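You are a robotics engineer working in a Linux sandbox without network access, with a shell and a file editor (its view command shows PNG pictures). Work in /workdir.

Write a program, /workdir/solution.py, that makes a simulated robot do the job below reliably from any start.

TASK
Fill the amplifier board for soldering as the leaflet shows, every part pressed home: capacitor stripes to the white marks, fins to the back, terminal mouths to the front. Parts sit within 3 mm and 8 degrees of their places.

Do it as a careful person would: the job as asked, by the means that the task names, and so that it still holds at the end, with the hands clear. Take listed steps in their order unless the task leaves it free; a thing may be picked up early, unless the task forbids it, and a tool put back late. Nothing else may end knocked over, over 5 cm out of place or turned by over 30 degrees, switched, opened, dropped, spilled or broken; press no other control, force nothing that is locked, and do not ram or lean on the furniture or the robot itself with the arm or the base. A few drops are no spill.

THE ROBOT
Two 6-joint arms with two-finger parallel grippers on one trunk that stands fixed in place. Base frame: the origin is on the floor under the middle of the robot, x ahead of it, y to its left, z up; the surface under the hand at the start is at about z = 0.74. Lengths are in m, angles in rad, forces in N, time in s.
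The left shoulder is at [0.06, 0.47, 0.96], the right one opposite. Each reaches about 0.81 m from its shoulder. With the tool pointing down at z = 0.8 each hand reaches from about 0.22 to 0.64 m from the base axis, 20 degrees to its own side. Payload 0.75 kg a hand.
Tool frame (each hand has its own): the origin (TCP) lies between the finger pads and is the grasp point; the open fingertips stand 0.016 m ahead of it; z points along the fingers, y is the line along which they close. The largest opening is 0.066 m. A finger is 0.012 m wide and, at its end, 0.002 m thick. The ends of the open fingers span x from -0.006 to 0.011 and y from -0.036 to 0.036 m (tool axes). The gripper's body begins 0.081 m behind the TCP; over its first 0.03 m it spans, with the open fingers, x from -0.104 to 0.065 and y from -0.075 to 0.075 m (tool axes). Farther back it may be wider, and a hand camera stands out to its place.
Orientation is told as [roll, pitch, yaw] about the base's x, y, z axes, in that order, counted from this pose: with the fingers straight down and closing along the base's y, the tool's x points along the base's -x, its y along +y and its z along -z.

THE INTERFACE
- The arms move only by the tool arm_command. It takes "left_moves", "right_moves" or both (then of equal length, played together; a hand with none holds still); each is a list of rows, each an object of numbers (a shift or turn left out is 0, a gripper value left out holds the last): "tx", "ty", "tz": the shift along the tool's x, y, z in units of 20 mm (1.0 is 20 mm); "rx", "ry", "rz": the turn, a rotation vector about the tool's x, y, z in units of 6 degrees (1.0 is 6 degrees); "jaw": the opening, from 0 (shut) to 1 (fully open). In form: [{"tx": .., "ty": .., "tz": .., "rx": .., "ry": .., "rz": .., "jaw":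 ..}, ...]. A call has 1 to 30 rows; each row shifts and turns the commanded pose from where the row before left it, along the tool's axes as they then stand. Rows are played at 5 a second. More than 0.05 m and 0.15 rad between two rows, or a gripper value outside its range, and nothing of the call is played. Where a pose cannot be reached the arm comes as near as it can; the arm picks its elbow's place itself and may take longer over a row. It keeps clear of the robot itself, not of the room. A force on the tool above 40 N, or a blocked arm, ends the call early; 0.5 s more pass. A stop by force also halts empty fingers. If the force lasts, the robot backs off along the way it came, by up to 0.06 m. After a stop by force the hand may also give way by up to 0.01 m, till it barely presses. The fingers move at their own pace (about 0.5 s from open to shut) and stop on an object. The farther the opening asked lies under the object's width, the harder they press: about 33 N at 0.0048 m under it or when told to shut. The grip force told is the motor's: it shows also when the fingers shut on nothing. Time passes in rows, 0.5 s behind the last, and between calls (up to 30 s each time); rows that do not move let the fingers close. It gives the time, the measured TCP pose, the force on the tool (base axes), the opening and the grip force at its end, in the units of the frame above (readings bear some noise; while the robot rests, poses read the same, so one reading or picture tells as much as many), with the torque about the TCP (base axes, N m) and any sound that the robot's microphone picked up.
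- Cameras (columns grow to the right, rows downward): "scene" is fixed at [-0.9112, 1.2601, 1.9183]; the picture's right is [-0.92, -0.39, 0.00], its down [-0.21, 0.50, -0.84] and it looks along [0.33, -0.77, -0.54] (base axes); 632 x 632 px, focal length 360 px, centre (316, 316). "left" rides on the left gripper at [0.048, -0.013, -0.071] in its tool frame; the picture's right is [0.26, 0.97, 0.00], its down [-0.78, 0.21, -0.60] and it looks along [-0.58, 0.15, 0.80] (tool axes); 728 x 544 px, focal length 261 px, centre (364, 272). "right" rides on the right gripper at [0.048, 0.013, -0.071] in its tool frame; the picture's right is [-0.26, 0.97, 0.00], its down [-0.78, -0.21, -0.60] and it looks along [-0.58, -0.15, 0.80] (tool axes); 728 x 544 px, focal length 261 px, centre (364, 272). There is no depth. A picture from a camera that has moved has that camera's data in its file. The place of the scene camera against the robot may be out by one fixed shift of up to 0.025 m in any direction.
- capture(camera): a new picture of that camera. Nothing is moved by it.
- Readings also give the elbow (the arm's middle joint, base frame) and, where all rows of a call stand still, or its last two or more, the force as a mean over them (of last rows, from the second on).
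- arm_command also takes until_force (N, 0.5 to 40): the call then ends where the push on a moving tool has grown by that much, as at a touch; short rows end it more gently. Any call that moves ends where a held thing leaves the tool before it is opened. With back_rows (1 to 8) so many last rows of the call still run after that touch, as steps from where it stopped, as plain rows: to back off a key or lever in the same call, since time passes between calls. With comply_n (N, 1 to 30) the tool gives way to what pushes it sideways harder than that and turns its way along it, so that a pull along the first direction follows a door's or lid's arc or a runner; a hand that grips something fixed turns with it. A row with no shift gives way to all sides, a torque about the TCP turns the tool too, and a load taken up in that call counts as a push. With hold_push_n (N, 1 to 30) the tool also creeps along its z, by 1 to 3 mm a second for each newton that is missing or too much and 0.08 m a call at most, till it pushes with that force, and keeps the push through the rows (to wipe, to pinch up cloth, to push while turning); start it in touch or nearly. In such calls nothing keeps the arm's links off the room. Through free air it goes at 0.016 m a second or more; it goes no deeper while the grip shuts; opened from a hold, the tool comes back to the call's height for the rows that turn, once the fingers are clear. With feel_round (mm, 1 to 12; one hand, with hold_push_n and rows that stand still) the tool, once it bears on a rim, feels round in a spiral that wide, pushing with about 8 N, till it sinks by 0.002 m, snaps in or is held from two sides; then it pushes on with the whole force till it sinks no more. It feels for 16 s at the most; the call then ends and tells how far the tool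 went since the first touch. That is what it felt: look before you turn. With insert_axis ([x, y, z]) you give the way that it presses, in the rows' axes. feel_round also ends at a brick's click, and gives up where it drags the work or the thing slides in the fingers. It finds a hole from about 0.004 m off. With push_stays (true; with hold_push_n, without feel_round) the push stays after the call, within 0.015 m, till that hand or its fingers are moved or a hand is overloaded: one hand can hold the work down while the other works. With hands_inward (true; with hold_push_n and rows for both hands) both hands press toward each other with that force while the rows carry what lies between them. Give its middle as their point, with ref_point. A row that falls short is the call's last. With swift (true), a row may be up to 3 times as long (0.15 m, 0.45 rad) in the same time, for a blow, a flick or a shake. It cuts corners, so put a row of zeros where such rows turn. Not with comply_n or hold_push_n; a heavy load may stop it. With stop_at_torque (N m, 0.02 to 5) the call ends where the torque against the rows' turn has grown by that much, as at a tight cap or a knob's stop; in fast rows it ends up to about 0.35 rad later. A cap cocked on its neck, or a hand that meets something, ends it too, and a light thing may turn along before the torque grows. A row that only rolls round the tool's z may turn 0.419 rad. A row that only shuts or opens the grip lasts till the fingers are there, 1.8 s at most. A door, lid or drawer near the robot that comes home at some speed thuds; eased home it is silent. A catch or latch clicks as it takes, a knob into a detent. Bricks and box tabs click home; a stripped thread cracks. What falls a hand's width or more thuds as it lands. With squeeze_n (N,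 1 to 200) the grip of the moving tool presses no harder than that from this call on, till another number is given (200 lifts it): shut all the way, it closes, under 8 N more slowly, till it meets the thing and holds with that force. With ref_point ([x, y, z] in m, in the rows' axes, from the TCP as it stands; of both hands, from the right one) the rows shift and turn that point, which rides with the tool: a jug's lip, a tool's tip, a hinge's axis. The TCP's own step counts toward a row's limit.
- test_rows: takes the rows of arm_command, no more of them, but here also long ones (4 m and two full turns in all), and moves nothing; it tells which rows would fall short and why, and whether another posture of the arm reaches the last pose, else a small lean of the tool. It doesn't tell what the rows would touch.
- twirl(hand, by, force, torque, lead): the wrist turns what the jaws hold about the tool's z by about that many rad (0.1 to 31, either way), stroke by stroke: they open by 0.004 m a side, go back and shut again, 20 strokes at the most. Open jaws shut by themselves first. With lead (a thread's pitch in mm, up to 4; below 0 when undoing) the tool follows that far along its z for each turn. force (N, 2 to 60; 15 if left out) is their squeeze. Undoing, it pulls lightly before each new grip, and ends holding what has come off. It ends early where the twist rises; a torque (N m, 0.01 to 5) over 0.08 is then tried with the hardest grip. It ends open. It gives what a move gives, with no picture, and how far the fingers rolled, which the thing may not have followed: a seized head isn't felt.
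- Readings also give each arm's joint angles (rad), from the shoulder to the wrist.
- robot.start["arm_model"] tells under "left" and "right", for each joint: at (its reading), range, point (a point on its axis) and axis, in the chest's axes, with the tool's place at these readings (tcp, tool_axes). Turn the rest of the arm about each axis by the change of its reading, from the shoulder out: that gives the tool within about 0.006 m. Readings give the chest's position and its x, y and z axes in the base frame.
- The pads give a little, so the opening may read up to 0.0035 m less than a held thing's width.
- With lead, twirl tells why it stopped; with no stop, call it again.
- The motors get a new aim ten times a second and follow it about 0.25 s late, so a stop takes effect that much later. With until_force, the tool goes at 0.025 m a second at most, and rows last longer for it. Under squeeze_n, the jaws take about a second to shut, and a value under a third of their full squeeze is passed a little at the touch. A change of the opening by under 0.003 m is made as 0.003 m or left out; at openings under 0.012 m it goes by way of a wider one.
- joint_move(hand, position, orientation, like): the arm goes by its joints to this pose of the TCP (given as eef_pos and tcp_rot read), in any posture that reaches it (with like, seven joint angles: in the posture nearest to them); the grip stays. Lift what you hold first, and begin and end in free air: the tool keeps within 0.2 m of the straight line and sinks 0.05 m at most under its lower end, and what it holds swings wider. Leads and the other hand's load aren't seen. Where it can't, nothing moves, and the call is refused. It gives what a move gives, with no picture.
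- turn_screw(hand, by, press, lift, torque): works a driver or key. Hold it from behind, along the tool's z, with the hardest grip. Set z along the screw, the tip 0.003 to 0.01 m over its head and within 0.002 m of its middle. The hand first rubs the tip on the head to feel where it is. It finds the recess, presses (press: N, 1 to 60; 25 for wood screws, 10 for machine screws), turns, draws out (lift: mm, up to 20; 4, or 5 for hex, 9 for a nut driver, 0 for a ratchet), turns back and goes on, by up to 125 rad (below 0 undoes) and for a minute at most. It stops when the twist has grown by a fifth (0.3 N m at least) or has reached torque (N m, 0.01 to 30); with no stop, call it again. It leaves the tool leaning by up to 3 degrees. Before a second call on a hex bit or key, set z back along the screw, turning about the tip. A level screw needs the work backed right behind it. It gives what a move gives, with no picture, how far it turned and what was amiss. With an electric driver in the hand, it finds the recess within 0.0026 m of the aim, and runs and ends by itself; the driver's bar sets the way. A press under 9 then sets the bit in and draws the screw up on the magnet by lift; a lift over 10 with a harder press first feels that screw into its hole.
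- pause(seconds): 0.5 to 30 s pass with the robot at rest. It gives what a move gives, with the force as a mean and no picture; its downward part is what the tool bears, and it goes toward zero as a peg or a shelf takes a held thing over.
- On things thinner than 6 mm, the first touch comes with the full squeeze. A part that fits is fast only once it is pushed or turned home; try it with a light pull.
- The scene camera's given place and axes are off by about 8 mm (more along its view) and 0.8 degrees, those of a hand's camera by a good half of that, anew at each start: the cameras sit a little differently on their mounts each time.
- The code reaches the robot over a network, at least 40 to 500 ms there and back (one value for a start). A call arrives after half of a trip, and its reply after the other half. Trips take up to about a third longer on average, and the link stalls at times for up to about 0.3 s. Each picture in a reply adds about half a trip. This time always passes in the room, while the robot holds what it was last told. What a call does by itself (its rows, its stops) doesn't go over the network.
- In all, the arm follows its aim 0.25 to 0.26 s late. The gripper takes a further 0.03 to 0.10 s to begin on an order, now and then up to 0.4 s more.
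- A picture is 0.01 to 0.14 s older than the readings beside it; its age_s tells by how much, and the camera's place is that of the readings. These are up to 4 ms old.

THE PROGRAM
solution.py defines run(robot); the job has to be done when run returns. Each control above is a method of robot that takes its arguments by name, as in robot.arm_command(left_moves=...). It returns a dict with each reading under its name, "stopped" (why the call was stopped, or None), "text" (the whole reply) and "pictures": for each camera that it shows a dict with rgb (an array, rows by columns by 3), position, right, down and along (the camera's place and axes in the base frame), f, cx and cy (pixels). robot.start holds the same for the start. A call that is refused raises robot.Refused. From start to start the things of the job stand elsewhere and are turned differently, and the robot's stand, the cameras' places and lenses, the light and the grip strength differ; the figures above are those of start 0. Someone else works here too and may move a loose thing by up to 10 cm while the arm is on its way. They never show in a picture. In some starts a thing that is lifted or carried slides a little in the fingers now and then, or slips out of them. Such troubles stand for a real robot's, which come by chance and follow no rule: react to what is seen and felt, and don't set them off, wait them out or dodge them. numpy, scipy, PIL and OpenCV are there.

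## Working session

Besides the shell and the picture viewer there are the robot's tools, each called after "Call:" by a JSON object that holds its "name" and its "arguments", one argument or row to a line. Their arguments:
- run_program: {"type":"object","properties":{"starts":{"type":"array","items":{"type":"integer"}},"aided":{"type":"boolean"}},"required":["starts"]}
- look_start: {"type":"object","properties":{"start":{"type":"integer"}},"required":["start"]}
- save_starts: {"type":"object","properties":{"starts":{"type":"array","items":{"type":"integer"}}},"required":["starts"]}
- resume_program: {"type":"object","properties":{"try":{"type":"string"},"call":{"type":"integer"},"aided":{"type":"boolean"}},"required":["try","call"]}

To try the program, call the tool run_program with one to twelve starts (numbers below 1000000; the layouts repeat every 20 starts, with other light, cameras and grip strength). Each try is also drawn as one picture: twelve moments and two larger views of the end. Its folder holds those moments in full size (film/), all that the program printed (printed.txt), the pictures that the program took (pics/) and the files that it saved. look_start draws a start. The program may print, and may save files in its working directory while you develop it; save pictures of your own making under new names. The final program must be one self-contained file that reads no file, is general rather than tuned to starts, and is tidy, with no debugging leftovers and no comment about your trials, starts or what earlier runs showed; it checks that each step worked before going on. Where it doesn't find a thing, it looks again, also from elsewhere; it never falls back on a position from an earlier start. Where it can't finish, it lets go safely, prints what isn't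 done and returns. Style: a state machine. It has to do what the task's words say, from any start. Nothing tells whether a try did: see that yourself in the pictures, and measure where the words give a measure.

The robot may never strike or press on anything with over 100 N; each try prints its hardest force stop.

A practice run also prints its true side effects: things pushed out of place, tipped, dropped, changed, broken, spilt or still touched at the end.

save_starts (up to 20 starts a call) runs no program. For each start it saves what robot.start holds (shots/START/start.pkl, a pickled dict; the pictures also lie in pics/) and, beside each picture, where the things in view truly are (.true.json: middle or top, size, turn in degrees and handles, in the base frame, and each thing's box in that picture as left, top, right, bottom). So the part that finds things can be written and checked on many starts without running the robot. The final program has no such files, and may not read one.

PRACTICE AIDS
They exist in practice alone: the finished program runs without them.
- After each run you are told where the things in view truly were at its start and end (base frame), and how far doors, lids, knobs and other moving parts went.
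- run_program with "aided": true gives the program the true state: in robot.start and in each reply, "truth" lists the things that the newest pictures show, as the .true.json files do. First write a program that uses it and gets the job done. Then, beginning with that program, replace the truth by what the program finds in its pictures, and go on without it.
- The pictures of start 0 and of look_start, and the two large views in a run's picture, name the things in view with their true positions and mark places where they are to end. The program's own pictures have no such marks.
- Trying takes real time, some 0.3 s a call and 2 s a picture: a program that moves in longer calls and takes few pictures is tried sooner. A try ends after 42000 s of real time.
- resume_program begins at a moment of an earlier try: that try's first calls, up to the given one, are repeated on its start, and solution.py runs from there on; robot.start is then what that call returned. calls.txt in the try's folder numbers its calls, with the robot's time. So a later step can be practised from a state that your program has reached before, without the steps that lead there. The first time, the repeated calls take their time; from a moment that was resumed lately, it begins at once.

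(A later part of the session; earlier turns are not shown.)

```bash
cd /workdir; grep -v START /tmp/all.txt | sort | uniq -c; python3 -c "
import json
for s in range(20):
    for c in ['scene','left','right']:
        d=json.load(open(f'shots/{s}/pics/000_{c}.true.json'))
        print(s,c,list(d.keys()),len(d['things']), end=' | ')
    print()
"
```

```text
      1     bare amplifier board [0.575, 0.0, 0.779] [0.32, 0.13, 0.055] -90.0 0 [0.752, 0.806] []
     20     big capacitor [0.64, 0.21, 0.782] [0.03, 0.03, 0.049] -90.0 0 [0.758, 0.807] []
     20     big capacitor [0.64, 0.35, 0.782] [0.03, 0.03, 0.049] 90.0 0 [0.758, 0.807] []
      1     blue job board [0.565, 0.0, 0.752] [0.8, 0.31, 0.025] -90.0 0 [0.74, 0.765] []
     19     bridge rectifier [0.49, 0.35, 0.772] [0.03, 0.006, 0.028] -90.0 0 [0.758, 0.786] []
      5     cartridge fuse [0.459, -0.045, 0.764] [0.038, 0.01, 0.01] -90.0 11 [0.758, 0.77] []
      9     cartridge fuse [0.459, 0.045, 0.764] [0.038, 0.01, 0.01] -90.0 11 [0.758, 0.77] []
     11     cement resistor [0.49, -0.28, 0.774] [0.014, 0.01, 0.033] -90.0 0 [0.758, 0.791] []
     19     cement resistor [0.49, 0.21, 0.774] [0.014, 0.01, 0.033] -90.0 0 [0.758, 0.791] []
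      1     cement resistor [0.565, -0.35, 0.774] [0.014, 0.01, 0.033] -90.0 0 [0.758, 0.791] []
     19     cement resistor [0.565, 0.28, 0.774] [0.014, 0.01, 0.033] -90.0 0 [0.758, 0.791] []
     20     copper coil [0.565, -0.21, 0.772] [0.018, 0.018, 0.028] -90.0 0 [0.758, 0.786] []
     17     copper coil [0.565, 0.35, 0.772] [0.018, 0.018, 0.028] -90.0 0 [0.758, 0.786] []
     20     finned transistor [0.645, -0.21, 0.777] [0.024, 0.016, 0.039] -90.0 0 [0.758, 0.797] []
     20     finned transistor [0.645, 0.28, 0.777] [0.024, 0.016, 0.039] -90.0 0 [0.758, 0.797] []
     19     medium capacitor [0.565, 0.21, 0.777] [0.018, 0.018, 0.039] -90.0 0 [0.758, 0.797] []
     19     medium capacitor [0.64, -0.35, 0.777] [0.018, 0.018, 0.039] -90.0 0 [0.758, 0.797] []
      2     slim capacitor [0.49, -0.35, 0.773] [0.013, 0.013, 0.031] -90.0 0 [0.758, 0.789] []
     20     slim capacitor [0.49, 0.28, 0.773] [0.013, 0.013, 0.031] 90.0 0 [0.758, 0.789] []
     20     speaker relay [0.64, -0.28, 0.774] [0.029, 0.013, 0.032] 90.0 0 [0.758, 0.79] []
     20     terminal block [0.49, -0.21, 0.771] [0.02, 0.013, 0.026] -90.0 0 [0.758, 0.784] []
     18     terminal block [0.565, -0.28, 0.771] [0.02, 0.013, 0.026] 90.0 0 [0.758, 0.784] []
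0 scene ['time_s', 'things'] 16 | 0 left ['time_s', 'things'] 16 | 0 right ['time_s', 'things'] 16 | 
1 scene ['time_s', 'things'] 16 | 1 left ['time_s', 'things'] 16 | 1 right ['time_s', 'things'] 16 | 
2 scene ['time_s', 'things'] 16 | 2 left ['time_s', 'things'] 16 | 2 right ['time_s', 'things'] 16 | 
3 scene ['time_s', 'things'] 16 | 3 left ['time_s', 'things'] 16 | 3 right ['time_s', 'things'] 16 | 
4 scene ['time_s', 'things'] 16 | 4 left ['time_s', 'things'] 16 | 4 right ['time_s', 'things'] 16 | 
5 scene ['time_s', 'things'] 16 | 5 left ['time_s', 'things'] 16 | 5 right ['time_s', 'things'] 16 | 
6 scene ['time_s', 'things'] 16 | 6 left ['time_s', 'things'] 16 | 6 right ['time_s', 'things'] 16 | 
7 scene ['time_s', 'things'] 16 | 7 left ['time_s', 'things'] 16 | 7 right ['time_s', 'things'] 16 | 
8 scene ['time_s', 'things'] 16 | 8 left ['time_s', 'things'] 16 | 8 right ['time_s', 'things'] 16 | 
9 scene ['time_s', 'things'] 16 | 9 left ['time_s', 'things'] 16 | 9 right ['time_s', 'things'] 16 | 
10 scene ['time_s', 'things'] 16 | 10 left ['time_s', 'things'] 16 | 10 right ['time_s', 'things'] 16 | 
11 scene ['time_s', 'things'] 16 | 11 left ['time_s', 'things'] 16 | 11 right ['time_s', 'things'] 16 | 
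12 scene ['time_s', 'things'] 16 | 12 left ['time_s', 'things'] 16 | 12 right ['time_s', 'things'] 16 | 
13 scene ['time_s', 'things'] 16 | 13 left ['time_s', 'things'] 16 | 13 right ['time_s', 'things'] 16 | 
14 scene ['time_s', 'things'] 16 | 14 left ['time_s', 'things'] 16 | 14 right ['time_s', 'things'] 16 | 
15 scene ['time_s', 'things'] 16 | 15 left ['time_s', 'things'] 16 | 15 right ['time_s', 'things'] 16 | 
16 scene ['time_s', 'things'] 16 | 16 left ['time_s', 'things'] 16 | 16 right ['time_s', 'things'] 16 | 
17 scene ['time_s', 'things'] 16 | 17 left ['time_s', 'things'] 16 | 17 right ['time_s', 'things'] 16 | 
18 scene ['time_s', 'things'] 16 | 18 left ['time_s', 'things'] 16 | 18 right ['time_s', 'things'] 16 | 
19 scene ['time_s', 'things'] 16 | 19 left ['time_s', 'things'] 16 | 19 right ['time_s', 'things'] 16 | 
```

```bash
cd /workdir; python3 -c "
from PIL import Image
ims=[Image.open(f'shots/{s}/pics/000_right.png').convert('RGB') for s in (2,4,8,10)]+[Image.open(f'shots/{s}/pics/000_left.png').convert('RGB') for s in (10,17)]
W=Image.new('RGB',(728*2,544*3))
for i,im in enumerate(ims): W.paste(im,((i%2)*728,(i//2)*544))
W.save('/tmp/m.png')
"
```

```text
(no output)
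```

View /tmp/m.png

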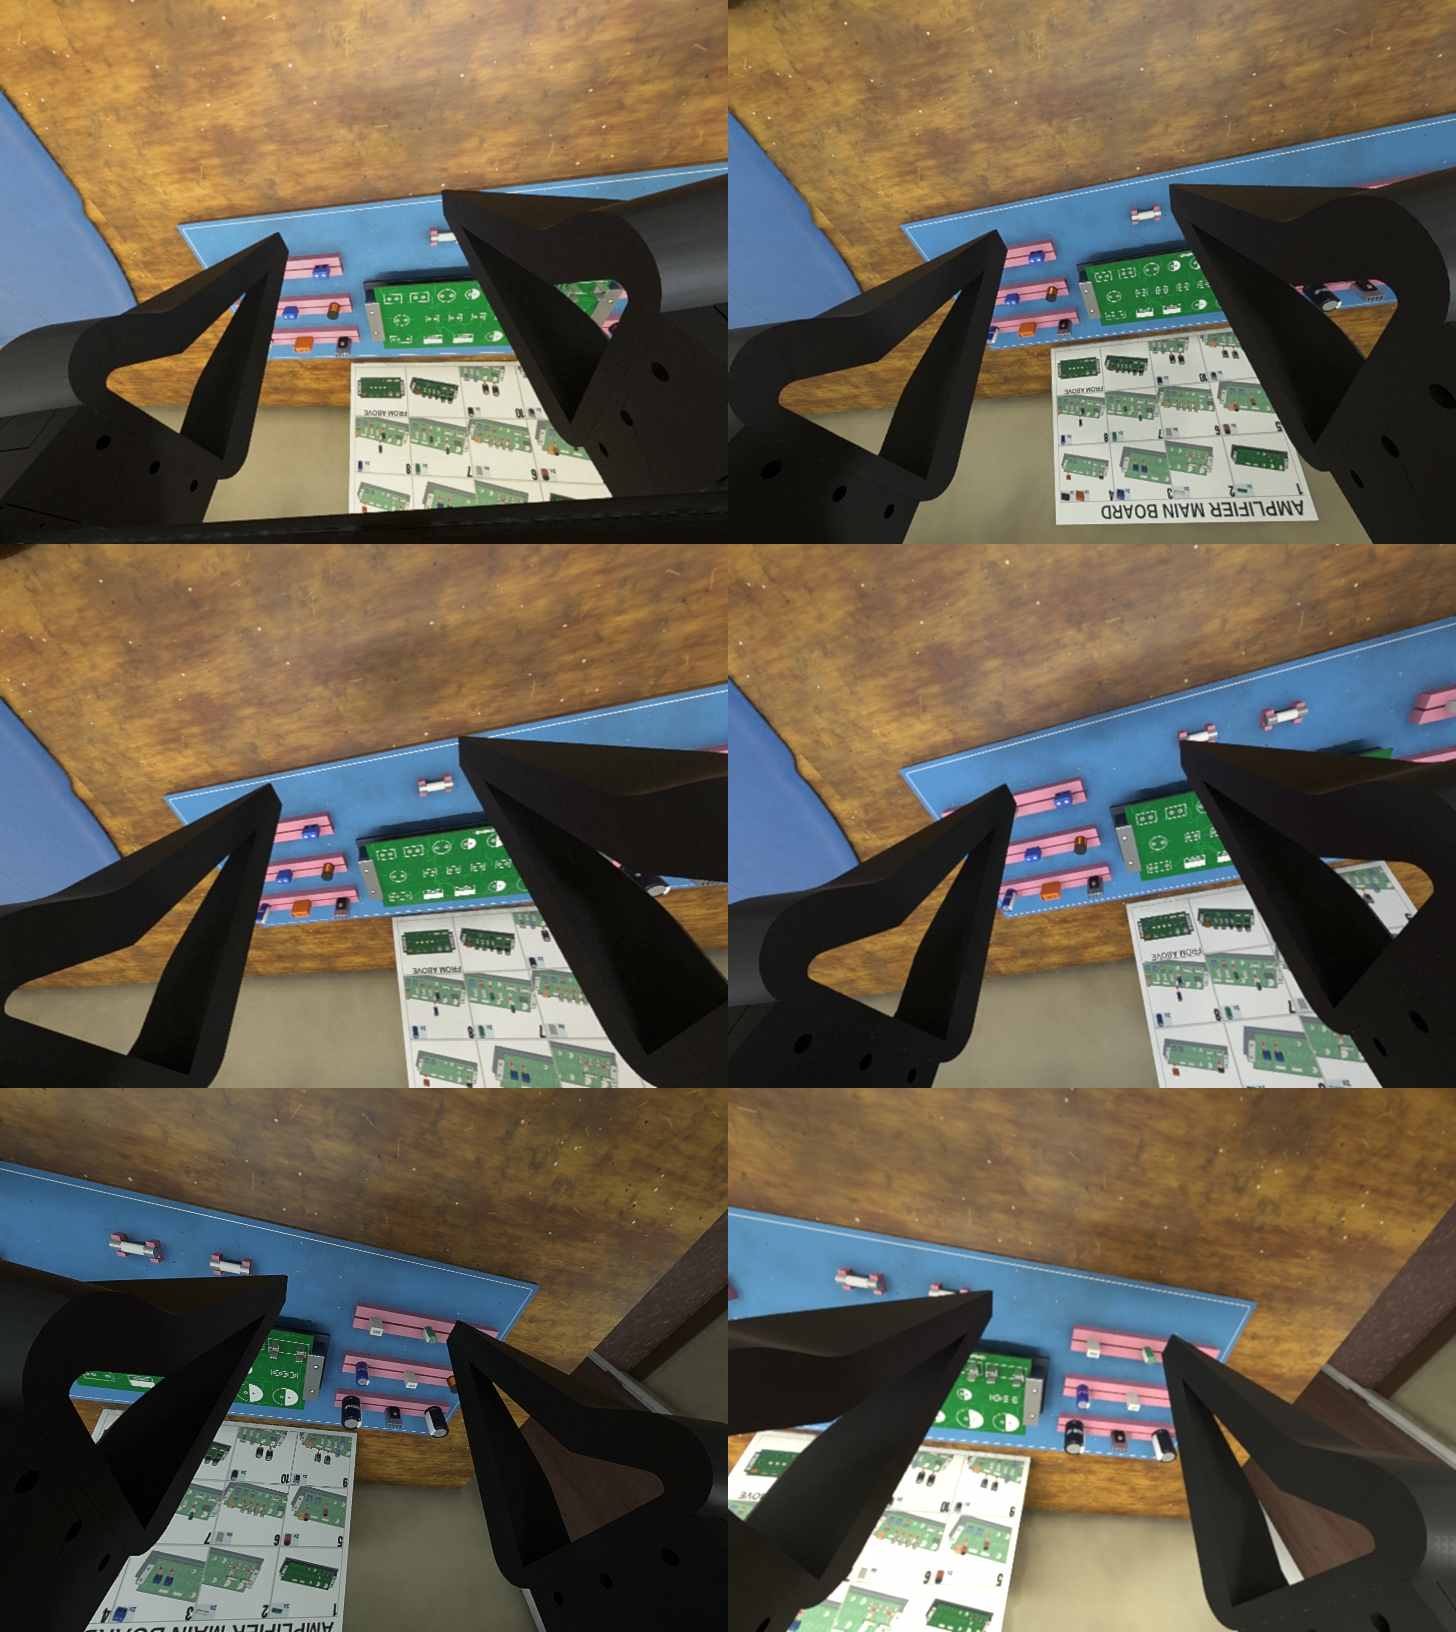

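```bash
cd /workdir; cat > /tmp/a.py <<'E'
import pickle,numpy as np
from scipy.spatial.transform import Rotation as Ro
np.set_printoptions(precision=4,suppress=True,linewidth=200)
R0=np.diag([-1.,1,-1])
for s in range(20):
    st=pickle.load(open(f'shots/{s}/start.pkl','rb'))
    out=[]
    for h in ('left','right'):
        p=np.array(st[h+'_eef_pos']);R=Ro.from_euler('xyz',st[h+'_tcp_rot']).as_matrix()@R0
        c=st['pictures'][h]
        out.append(f"{R.T@(c['position']-p)} along {R.T@c['along']} right {R.T@c['right']}")
    print(s,' | '.join(out))
E
python3 /tmp/a.py
```

```text
0 [ 0.0475 -0.012  -0.0708] along [-0.5764  0.1522  0.8028] right [0.2557 0.9668 0.0002] | [ 0.0476  0.0112 -0.0716] along [-0.5763 -0.1535  0.8027] right [-0.2569  0.9665  0.0005]
1 [ 0.0473 -0.0121 -0.0704] along [-0.5759  0.1503  0.8035] right [0.2547 0.967  0.0016] | [ 0.0479  0.0109 -0.0717] along [-0.5753 -0.1537  0.8034] right [-0.2569  0.9665  0.0009]
2 [ 0.0473 -0.012  -0.0704] along [-0.5775  0.153   0.8019] right [ 0.2559  0.9667 -0.0001] | [ 0.0479  0.0113 -0.0713] along [-0.5772 -0.1526  0.8022] right [-0.256   0.9667 -0.0005]
3 [ 0.0473 -0.0121 -0.0703] along [-0.5776  0.1524  0.8019] right [0.2554 0.9668 0.0002] | [ 0.048   0.0114 -0.0714] along [-0.5774 -0.1538  0.8019] right [-0.2562  0.9666  0.0009]
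4 [ 0.0474 -0.0126 -0.0706] along [-0.5763  0.1559  0.8022] right [ 0.2585  0.966  -0.002 ] | [ 0.0477  0.0113 -0.0718] along [-0.5773 -0.1513  0.8024] right [-0.2546  0.967  -0.0007]
5 [ 0.0473 -0.0122 -0.0706] along [-0.5772  0.1524  0.8022] right [0.2565 0.9665 0.0007] | [ 0.0479  0.0112 -0.0717] along [-0.577  -0.153   0.8022] right [-0.2562  0.9666  0.0002]
6 [ 0.0475 -0.0121 -0.0707] along [-0.578   0.1533  0.8014] right [ 0.2557  0.9667 -0.0006] | [ 0.0477  0.0114 -0.0719] along [-0.5767 -0.1526  0.8027] right [-0.2561  0.9667 -0.0002]
7 [ 0.0474 -0.0121 -0.0704] along [-0.5768  0.1534  0.8023] right [0.2581 0.9661 0.0007] | [ 0.048   0.0115 -0.0718] along [-0.5786 -0.1531  0.8011] right [-0.2555  0.9669  0.0002]
8 [ 0.0473 -0.012  -0.0706] along [-0.5778  0.1525  0.8018] right [0.2561 0.9666 0.0008] | [ 0.0477  0.0114 -0.0719] along [-0.5781 -0.1522  0.8016] right [-0.2547  0.967  -0.    ]
9 [ 0.0474 -0.0119 -0.0706] along [-0.5774  0.1515  0.8024] right [0.2558 0.9667 0.0015] | [ 0.0479  0.0113 -0.0719] along [-0.5768 -0.1536  0.8024] right [-0.2564  0.9666  0.0007]
10 [ 0.0471 -0.0119 -0.0704] along [-0.577   0.152   0.8025] right [0.2555 0.9668 0.0004] | [ 0.048   0.0115 -0.0717] along [-0.5772 -0.1531  0.8021] right [-0.2559  0.9667  0.0004]
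11 [ 0.0473 -0.0122 -0.0703] along [-0.578   0.1522  0.8016] right [0.2562 0.9667 0.0011] | [ 0.0479  0.0116 -0.0715] along [-0.5783 -0.1543  0.8011] right [-0.2571  0.9664  0.0004]
12 [ 0.0477 -0.0121 -0.0705] along [-0.577   0.1552  0.802 ] right [ 0.2571  0.9665 -0.0021] | [ 0.0477  0.0114 -0.0719] along [-0.5769 -0.1505  0.8029] right [-0.2552  0.9668 -0.002 ]
13 [ 0.0471 -0.012  -0.0709] along [-0.5766  0.1536  0.8024] right [ 0.2575  0.9663 -0.    ] | [ 0.0478  0.0117 -0.072 ] along [-0.578  -0.1522  0.8017] right [-0.2538  0.9672  0.0006]
14 [ 0.0472 -0.0122 -0.0704] along [-0.5768  0.1535  0.8023] right [0.2572 0.9663 0.    ] | [ 0.0479  0.0113 -0.0719] along [-0.577  -0.1517  0.8026] right [-0.2549  0.967  -0.0006]
15 [ 0.0472 -0.0123 -0.0708] along [-0.5762  0.1545  0.8026] right [ 0.2575  0.9662 -0.0012] | [ 0.0476  0.0115 -0.0716] along [-0.5775 -0.1521  0.8021] right [-0.255   0.9669 -0.0003]
16 [ 0.0474 -0.0123 -0.0708] along [-0.5773  0.1528  0.8022] right [ 0.2554  0.9668 -0.0004] | [ 0.0477  0.0114 -0.0717] along [-0.5765 -0.1542  0.8024] right [-0.2576  0.9663  0.0006]
17 [ 0.0473 -0.0122 -0.0706] along [-0.5773  0.1513  0.8024] right [0.2539 0.9673 0.0002] | [ 0.048   0.0115 -0.0721] along [-0.5761 -0.1545  0.8027] right [-0.2578  0.9662  0.0009]
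18 [ 0.0473 -0.0123 -0.0705] along [-0.5772  0.1527  0.8022] right [0.2563 0.9666 0.0005] | [ 0.048   0.0115 -0.0713] along [-0.5767 -0.1527  0.8025] right [-0.2567  0.9664 -0.0007]
19 [ 0.0473 -0.0122 -0.0705] along [-0.5779  0.1528  0.8018] right [0.256  0.9667 0.0002] | [ 0.0476  0.0113 -0.0717] along [-0.5773 -0.1546  0.8018] right [-0.2576  0.9663  0.0008]
```

```bash
cd /workdir; python3 -c "
from PIL import Image
for h in ('left','right'):
    W=Image.new('RGB',(364*5,272*4))
    for s in range(20): W.paste(Image.open(f'shots/{s}/pics/000_{h}.png').convert('RGB').resize((364,272),Image.LANCZOS),((s%5)*364,(s//5)*272))
    W.save(f'/tmp/m_{h}.png')
"
```

```text
(no output)
```

View /tmp/m_right.png

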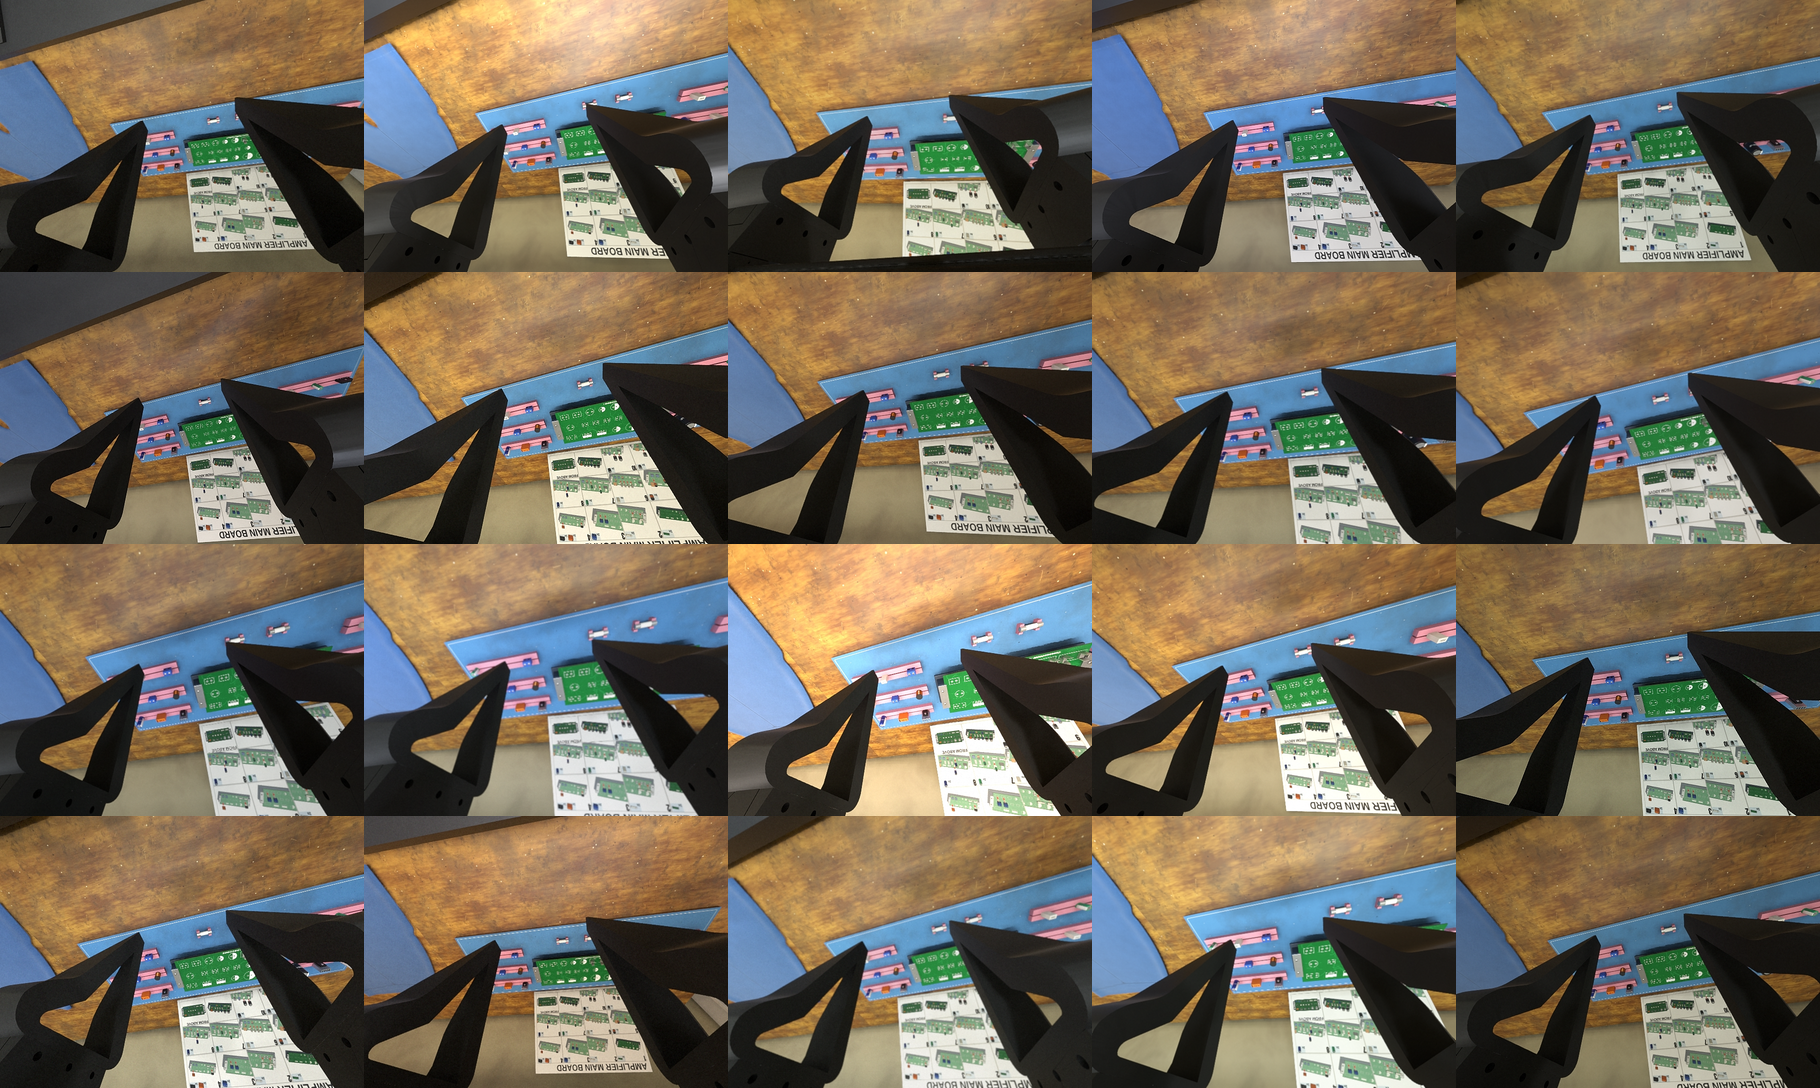

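View /tmp/m_left.png

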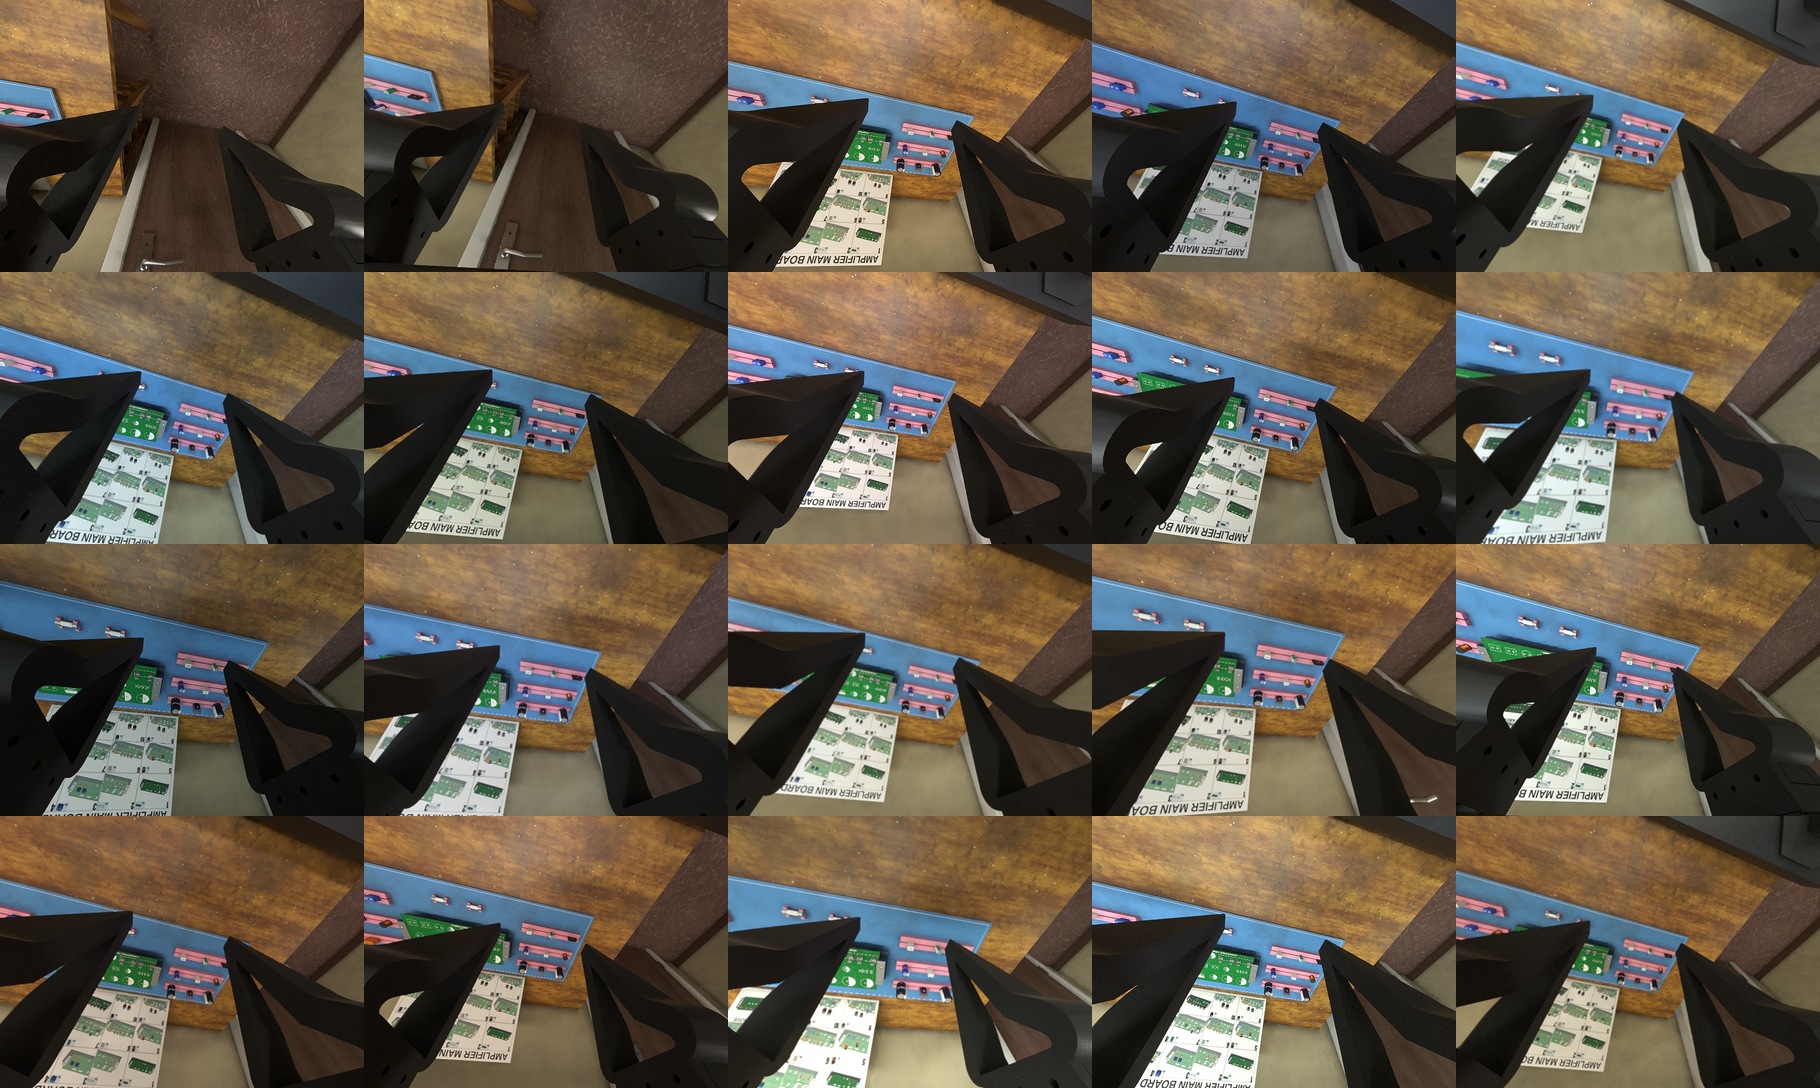

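```bash
mkdir -p /workdir/dev; cd /workdir/dev; cat > lib0.py <<'E'
import numpy as np, pickle, time, os
from scipy.spatial.transform import Rotation as Ro
np.set_printoptions(precision=4,suppress=True,linewidth=200)
R0=np.diag([-1.,1,-1])
def Rrpy(r): return Ro.from_euler('xyz',r).as_matrix()@R0
def rv(v): return Ro.from_rotvec(v).as_matrix()
def lg(R): return Ro.from_matrix(R).as_rotvec()
def tool(yaw,pitch,roll=0):
    # yaw about z, then pitch outward (fingers forward)
    return rv([0,0,np.radians(yaw)])@rv([np.radians(roll),0,0])@rv([0,-np.radians(pitch),0])@R0
class Bot:
    def __init__(s,robot):
        s.r=robot; s.last=robot.start; s.log=[]
        s.cmd={h:s.meas(h) for h in ('left','right')}
        s.jaw={'left':1.,'right':1.}
        s.keep('start',robot.start)
    def meas(s,h):
        return np.array(s.last[h+'_eef_pos']),Rrpy(s.last[h+'_tcp_rot'])
    def keep(s,tag,rep):
        d={k:v for k,v in rep.items()}; d['tag']=tag; d['cmd']=dict(s.cmd); d['jaw']=dict(s.jaw)
        s.log.append(d)
    def save(s):
        pickle.dump(s.log,open('log.pkl','wb'))
    def rows(s,h,p,R,jaw=None,step=0.03,ang=0.12,n=None,frm=None):
        p0,Ra=frm or s.cmd[h]
        w=lg(Ra.T@R)
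        n=n or max(1,int(np.ceil(max(np.linalg.norm(p-p0)/step,np.linalg.norm(w)/ang))))
        out=[];Rc=Ra
        for i in range(n):
            t=Rc.T@((p-p0)/n)/0.02; r=w/n/np.radians(6)
            row=dict(tx=t[0],ty=t[1],tz=t[2],rx=r[0],ry=r[1],rz=r[2])
            if jaw is not None: row['jaw']=jaw
            out.append({k:float(v) for k,v in row.items()}); Rc=Rc@rv(w/n)
        return out
    def go(s,h,p,R,jaw=None,tag='',step=0.03,still=1,frm=None,**kw):
        p=np.array(p,float)
        rows=s.rows(h,p,R,jaw,step,frm=frm)+[{'tx':0.}]*still
        t0=time.time()
        for i in range(0,len(rows),30):
            rep=s.r.arm_command(**{h+'_moves':rows[i:i+30]},**kw)
        s.last=rep; s.cmd[h]=(p,R)
        if jaw is not None: s.jaw[h]=jaw
        s.keep(tag,rep)
        pm,Rm=s.meas(h)
        print(len(s.log)-1,tag,h,'t',rep['t'],'cmd',p,'err',(pm-p)*1000,np.degrees(lg(Rm@R.T)).round(2),'F',rep[h+'_ft_force'],'gap',rep[h+'_finger_gap'],rep[h+'_finger_force'],rep['stopped'],list(rep.get('pictures',{})),'%.1fs'%(time.time()-t0))
        return rep
    def cap(s,c,tag=''):
        t0=time.time()
        rep=s.r.capture(camera=c); s.keep(tag,rep); print(len(s.log)-1,'cap',c,tag,'%.1fs'%(time.time()-t0)); return rep
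E
cat > e1.py <<'E'
def run(robot):
    print(os.getcwd(), [a for a in dir(robot) if not a.startswith('_')])
    b=Bot(robot)
    rep=b.go('right',[0.40,-0.15,0.95],tool(0,0),tag='a')
    print(rep['text']); print(rep.keys())
    rep=b.cap('right'); print(rep['text']); print(rep.keys())
    rep=b.go('right',[0.40,-0.15,0.95],tool(0,0),tag='same')
    rep=b.go('right',[0.40,-0.15,0.95],tool(0,0),tag='same')
    b.go('left',[0.40,0.35,0.97],tool(0,0),tag='left away')
    b.go('right',[0.46,-0.28,0.88],tool(0,0),tag='strips'); 
    b.go('right',[0.55,-0.28,0.88],tool(0,0),tag='strips'); 
    b.go('right',[0.55,-0.1,0.88],tool(20,20),tag='pcb'); 
    b.go('right',[0.58,-0.0,0.88],tool(35,35),tag='pcb'); 
    b.go('right',[0.58,-0.08,0.98],tool(10,45),tag='leaf'); 
    b.go('right',[0.62,-0.08,0.98],tool(10,55),tag='leaf'); 
    b.go('right',[0.62,-0.08,0.90],tool(10,55),tag='leaf'); 
    b.go('right',[0.45,-0.3,0.98],tool(0,0),tag='away'); 
    b.go('left',[0.46,0.28,0.88],tool(0,0),tag='strips'); 
    b.go('left',[0.55,0.28,0.88],tool(0,0),tag='strips'); 
    b.go('left',[0.55,0.1,0.88],tool(-20,20),tag='pcb'); 
    b.go('left',[0.58,0.0,0.88],tool(-35,35),tag='pcb'); 
    b.go('left',[0.58,0.08,0.98],tool(-10,45),tag='leaf'); 
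    b.go('left',[0.62,0.08,0.98],tool(-10,55),tag='leaf'); 
    b.go('left',[0.62,0.08,0.90],tool(-10,55),tag='leaf'); 
    b.save()
E
cat lib0.py e1.py > ../solution.py
```

```text
(no output)
```

Call:
{"name": "run_program", "arguments": {
  "starts": [2],
  "aided": true
}}

```text
start 2: the program ran to its end; ended at 32 s after 20 calls; force stops 0; side effects: none; picture: runs/003_start2/film.png
truly, at the start (base frame, m): big capacitor middle [0.64, 0.21, 0.782], turned -90.0 degrees; big capacitor middle [0.64, 0.35, 0.782], turned 90.0 degrees; medium capacitor middle [0.565, 0.21, 0.777], turned -90.0 degrees; medium capacitor middle [0.64, -0.35, 0.777], turned -90.0 degrees; slim capacitor middle [0.49, 0.28, 0.773], turned 90.0 degrees; cement resistor middle [0.49, 0.21, 0.774], turned -90.0 degrees; cement resistor middle [0.565, 0.28, 0.774], turned -90.0 degrees; copper coil middle [0.565, 0.35, 0.772], turned -90.0 degrees; copper coil middle [0.565, -0.21, 0.772], turned -90.0 degrees; finned transistor middle [0.645, 0.28, 0.777], turned -90.0 degrees; finned transistor middle [0.645, -0.21, 0.777], turned -90.0 degrees; speaker relay middle [0.64, -0.28, 0.774], turned 90.0 degrees; bridge rectifier middle [0.49, 0.35, 0.772], turned -90.0 degrees; terminal block middle [0.49, -0.21, 0.771], turned -90.0 degrees; terminal block middle [0.565, -0.28, 0.771], turned 90.0 degrees; cartridge fuse middle [0.459, -0.045, 0.764], turned -90.0 degrees
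truly, at the end (base frame, m): big capacitor middle [0.64, 0.21, 0.782], turned -90.0 degrees; big capacitor middle [0.64, 0.35, 0.782], turned 90.0 degrees; medium capacitor middle [0.565, 0.21, 0.777], turned -90.0 degrees; medium capacitor middle [0.64, -0.35, 0.777], turned -90.0 degrees; slim capacitor middle [0.49, 0.28, 0.773], turned 90.0 degrees; slim capacitor middle [0.49, -0.35, 0.773], turned -90.0 degrees; cement resistor middle [0.49, 0.21, 0.774], turned -90.0 degrees; cement resistor middle [0.565, 0.28, 0.774], turned -90.0 degrees; cement resistor middle [0.49, -0.28, 0.774], turned -90.0 degrees; cement resistor middle [0.565, -0.35, 0.774], turned -90.0 degrees; copper coil middle [0.565, 0.35, 0.772], turned -90.0 degrees; finned transistor middle [0.645, 0.28, 0.777], turned -90.0 degrees; finned transistor middle [0.645, -0.21, 0.777], turned -90.0 degrees; speaker relay middle [0.64, -0.28, 0.774], turned 90.0 degrees; bridge rectifier middle [0.49, 0.35, 0.772], turned -90.0 degrees; terminal block middle [0.49, -0.21, 0.771], turned -90.0 degrees
tool's z of", 'chest position', 'chest axes', 'truth', 'pictures'])
2 cap right  0.8s
taken
dict_keys(['stopped', 'text', 'taken', 'truth', 'pictures'])
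3 same right t 2.5 cmd [ 0.4  -0.15  0.95] err [-1.  -0.6  2.6] [ 0.23 -0.12 -0.29] F [-2.5, -1.0, 1.0] gap 0.066 0.0 None [] 0.7s
4 same right t 3.5 cmd [ 0.4  -0.15  0.95] err [-1.  -0.6  2.6] [ 0.23 -0.12 -0.29] F [-1.7, -2.1, -0.4] gap 0.066 0.0 None [] 0.7s
5 left away left t 5.8 cmd [0.4  0.35 0.97] err [ 1.7 -3.5 -0.6] [-0.4   0.11  0.11] F [1.6, -1.5, 0.4] gap 0.066 0.2 None [] 1.7s
6 strips right t 7.8 cmd [ 0.46 -0.28  0.88] err [1.2 2.8 4.3] [ 0.69 -0.4  -0.28] F [1.0, 0.4, 1.2] gap 0.066 0.0 None [] 1.7s
7 strips right t 9.4 cmd [ 0.55 -0.28  0.88] err [-2.3  2.  -0.8] [ 0.4   0.46 -0.17] F [-6.5, -1.7, 0.7] gap 0.066 0.1 None [] 1.2s
8 pcb right t 11.6 cmd [ 0.55 -0.1   0.88] err [-2.  -2.1 -0.8] [ 0.18  0.92 -0.23] F [-4.8, -4.0, -0.7] gap 0.066 0.0 None [] 1.5s
9 pcb right t 13.2 cmd [ 0.58 -0.    0.88] err [-2.  -2.4 -0.9] [-0.19  0.69 -0.35] F [-6.4, -5.8, 0.2] gap 0.066 0.1 None [] 1.3s
10 leaf right t 14.9 cmd [ 0.58 -0.08  0.98] err [  3.9   0.4 -12.4] [-0.27  1.08 -0.05] F [5.8, 5.2, -0.3] gap 0.066 0.1 None [] 1.2s
11 leaf right t 16.1 cmd [ 0.62 -0.08  0.98] err [-2.1  0.1 -4.7] [-0.07  0.8   0.01] F [-4.6, -3.0, -0.7] gap 0.066 0.2 None [] 0.8s
12 leaf right t 17.5 cmd [ 0.62 -0.08  0.9 ] err [1.5 4.2 5.7] [ 0.48 -0.1   0.05] F [-0.1, 0.1, 2.0] gap 0.066 0.0 None [] 0.9s
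13 away right t 20.3 cmd [ 0.45 -0.3   0.98] err [ 2.   1.5 -7.8] [ 0.4   0.4  -0.12] F [4.2, 2.2, 0.4] gap 0.066 0.1 None [] 2.2s
14 strips left t 22.1 cmd [0.46 0.28 0.88] err [-2.4  1.   0.2] [-0.23  0.4  -0.06] F [-2.2, 1.8, 0.1] gap 0.066 0.0 None [] 1.3s
15 strips left t 23.6 cmd [0.55 0.28 0.88] err [-2.4 -3.6 -1.4] [-0.29  0.46  0.12] F [-5.2, 2.4, -0.6] gap 0.066 0.1 None [] 1.1s
16 pcb left t 25.8 cmd [0.55 0.1  0.88] err [-1.6  1.1 -0.8] [-0.06  0.45  0.04] F [-4.4, 2.8, 0.2] gap 0.066 0.1 None [] 1.7s
17 pcb left t 27.5 cmd [0.58 0.   0.88] err [ 1.3  1.7 -1.6] [0.17 0.5  0.41] F [-0.7, 2.2, 0.2] gap 0.066 0.3 None [] 1.2s
18 leaf left t 29.4 cmd [0.58 0.08 0.98] err [  2.5   0.5 -14.6] [ 0.6   1.02 -0.14] F [5.0, -3.4, -0.2] gap 0.066 0.1 None [] 1.3s
19 leaf left t 30.5 cmd [0.62 0.08 0.98] err [-2.7 -1.5 -2.2] [ 0.12  0.67 -0.31] F [-3.9, 3.9, 0.9] gap 0.066 0.0 None [] 1.0s
20 leaf left t 31.9 cmd [0.62 0.08 0.9 ] err [ 0.8 -4.   3.7] [-0.41 -0.05 -0.19] F [-0.1, 0.3, 2.6] gap 0.066 0.1 None [] 1.0s
```

```bash
cd /workdir/runs/003_start2; ls -R . | head -50; head -c 2500 printed.txt; cat calls.txt | head -8
```

```text
.:
calls.txt
film
film.png
log.pkl
pics
printed.txt
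solution.py

./film:
00_0s.png
01_6s.png
02_6s.png
03_12s.png
04_12s.png
05_17s.png
06_17s.png
07_24s.png
08_24s.png
09_29s.png
10_29s.png
11_32s.png

./pics:
000_left.json
000_left.png
000_right.json
000_right.png
000_scene.json
000_scene.png
002_right.json
002_right.png
/workdir/runs/003_start2 ['Refused', 'start']
1 a right t 1.4 cmd [ 0.4  -0.15  0.95] err [-1.  -0.6  2.6] [ 0.23 -0.12 -0.29] F [-1.7, -2.7, 1.3] gap 0.066 0.0 None [] 1.0s
t: 1.4
left_eef_pos: [0.3209, 0.1494, 1.0345]
left_tcp_rot: [0.017, 0.014, -0.003]
left_ft_force: [-0.4, 0.6, -0.1]
left_moment: [-0.03, -0.02, 0.0]
left_finger_gap: 0.066
left_finger_force: 0.1
left_joint angles: [0.888, 0.199, 0.0, 1.4, 0.0, 1.566, 0.883]
left_elbow: [0.1342, 0.3791, 1.242]
right_eef_pos: [0.399, -0.1506, 0.9526]
right_tcp_rot: [0.004, -0.002, -0.005]
right_ft_force: [-1.7, -2.7, 1.3]
right_moment: [-0.04, 0.01, -0.03]
right_finger_gap: 0.066
right_finger_force: 0.0
right_joint angles: [0.756, 0.398, 0.0, 1.377, 0.002, 1.363, 0.759]
right_elbow: [0.185, -0.3529, 1.213]
right joints allow a turn about the tool's z of: [2.269, -3.665]
chest position: [-0.0001, -0.0001, 0.96]
chest axes: [[1.0, 0.0, 0.0], [0.0, 1.0, 0.0], [0.0, 0.0, 1.0]]
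dict_keys(['stopped', 'text', 't', 'left_eef_pos', 'left_tcp_rot', 'left_ft_force', 'left_moment', 'left_finger_gap', 'left_finger_force', 'left_joint angles', 'left_elbow', 'right_eef_pos', 'right_tcp_rot', 'right_ft_force', 'right_moment', 'right_finger_gap', 'right_finger_force', 'right_joint angles', 'right_elbow', "right joints allow a turn about the tool's z of", 'chest position', 'chest axes', 'truth', 'pictures'])
2 cap right  0.8s
taken
dict_keys(['stopped', 'text', 'taken', 'truth', 'pictures'])
3 same right t 2.5 cmd [ 0.4  -0.15  0.95] err [-1.  -0.6  2.6] [ 0.23 -0.12 -0.29] F [-2.5, -1.0, 1.0] gap 0.066 0.0 None [] 0.7s
4 same right t 3.5 cmd [ 0.4  -0.15  0.95] err [-1.  -0.6  2.6] [ 0.23 -0.12 -0.29] F [-1.7, -2.1, -0.4] gap 0.066 0.0 None [] 0.7s
5 left away left t 5.8 cmd [0.4  0.35 0.97] err [ 1.7 -3.5 -0.6] [-0.4   0.11  0.11] F [1.6, -1.5, 0.4] gap 0.066 0.2 None [] 1.7s
6 strips right t 7.8 cmd [ 0.46 -0.28  0.88] err [1.2 2.8 4.3] [ 0.69 -0.4  -0.28] F [1.0, 0.4, 1.2] gap 0.066 0.0 None [] 1.7s
7 strips right t 9.4 cmd [ 0.55 -0.28  0.88] err [-2.3  2.  -0.8] [ 0.4   0.46 -0.17] F [-6.5, -1.7, 0.7] gap 0.066 0.1 None [] 1.2s
8 pcb right t 11.6 cmd [ 0.55 -0.1   0.88] err [-2.  -2.1 -0.8] [ 0.18  0.92 -0.23] F [-4.8, -4.0, -0.7] gap 0.066 0.0 None [] 1.5s
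9 pcb right t 13.2 cmd [ 0.58 -0.    0.88] err [-2.  -2.4 -0.9] [-0.19  0.69 -0.35] F [-6.4, -5.8, 0.2] gap 0.066 0.1 None [] 1.3s
10 leaf right t 14.9 cmd [ 0.58 -0.08  0.98] err [  3.9   0.4 -12.4] [-0.27  1.08 -0.05] F [5.8, 5.2, -0.3] gap 0.066 0.1 None [] 1.1 1.4 s arm_command
2 1.5 s capture
3 2.5 s arm_command
4 3.5 s arm_command
5 5.8 s arm_command
6 7.8 s arm_command
7 9.4 s arm_command
8 11.6 s arm_command
```

View /workdir/runs/003_start2/film.png

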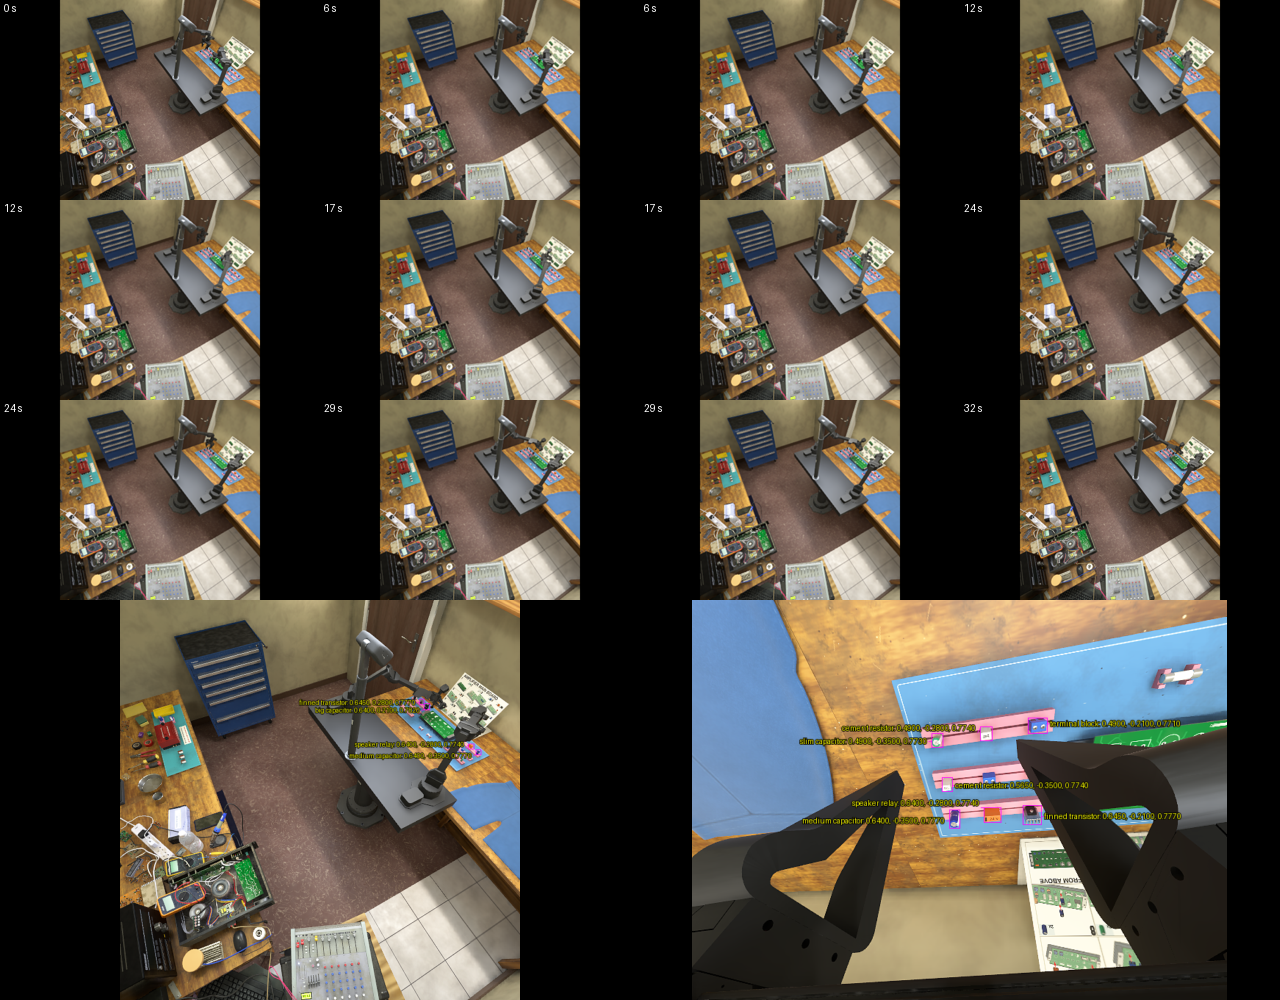

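```bash
cd /workdir/dev; cat > e1.py <<'E'
def run(robot):
    b=Bot(robot)
    def v(h,p,R,jaw=None):
        b.go(h,p,R,jaw=jaw,still=2); b.cap(h)
    b.go('left',[0.40,0.35,0.97],tool(0,0),tag='left away')
    for h,s in (('right',-1),('left',1)):
        v(h,[0.42,s*0.28,0.86],tool(0,0))
        v(h,[0.50,s*0.28,0.86],tool(0,0))
        v(h,[0.58,s*0.28,0.86],tool(0,0))
        v(h,[0.55,s*0.1,0.86],tool(-s*20,20))
        v(h,[0.58,0,0.86],tool(-s*35,35))
        v(h,[0.64,s*0.05,0.88],tool(-s*15,45),0.)
        v(h,[0.62,s*0.08,0.98],tool(-s*10,45),1.)
        v(h,[0.68,s*0.08,0.98],tool(-s*10,55))
        v(h,[0.70,s*0.08,0.92],tool(-s*10,55))
        v(h,[0.70,s*0.08,0.86],tool(-s*10,55))
        b.go(h,[0.62,s*0.1,0.95],tool(-s*10,45))
        b.go(h,[0.40,s*0.35,0.98],tool(0,0),tag='away'); 
    b.save()
E
cat lib0.py e1.py > ../solution.py
```

```text
(no output)
```

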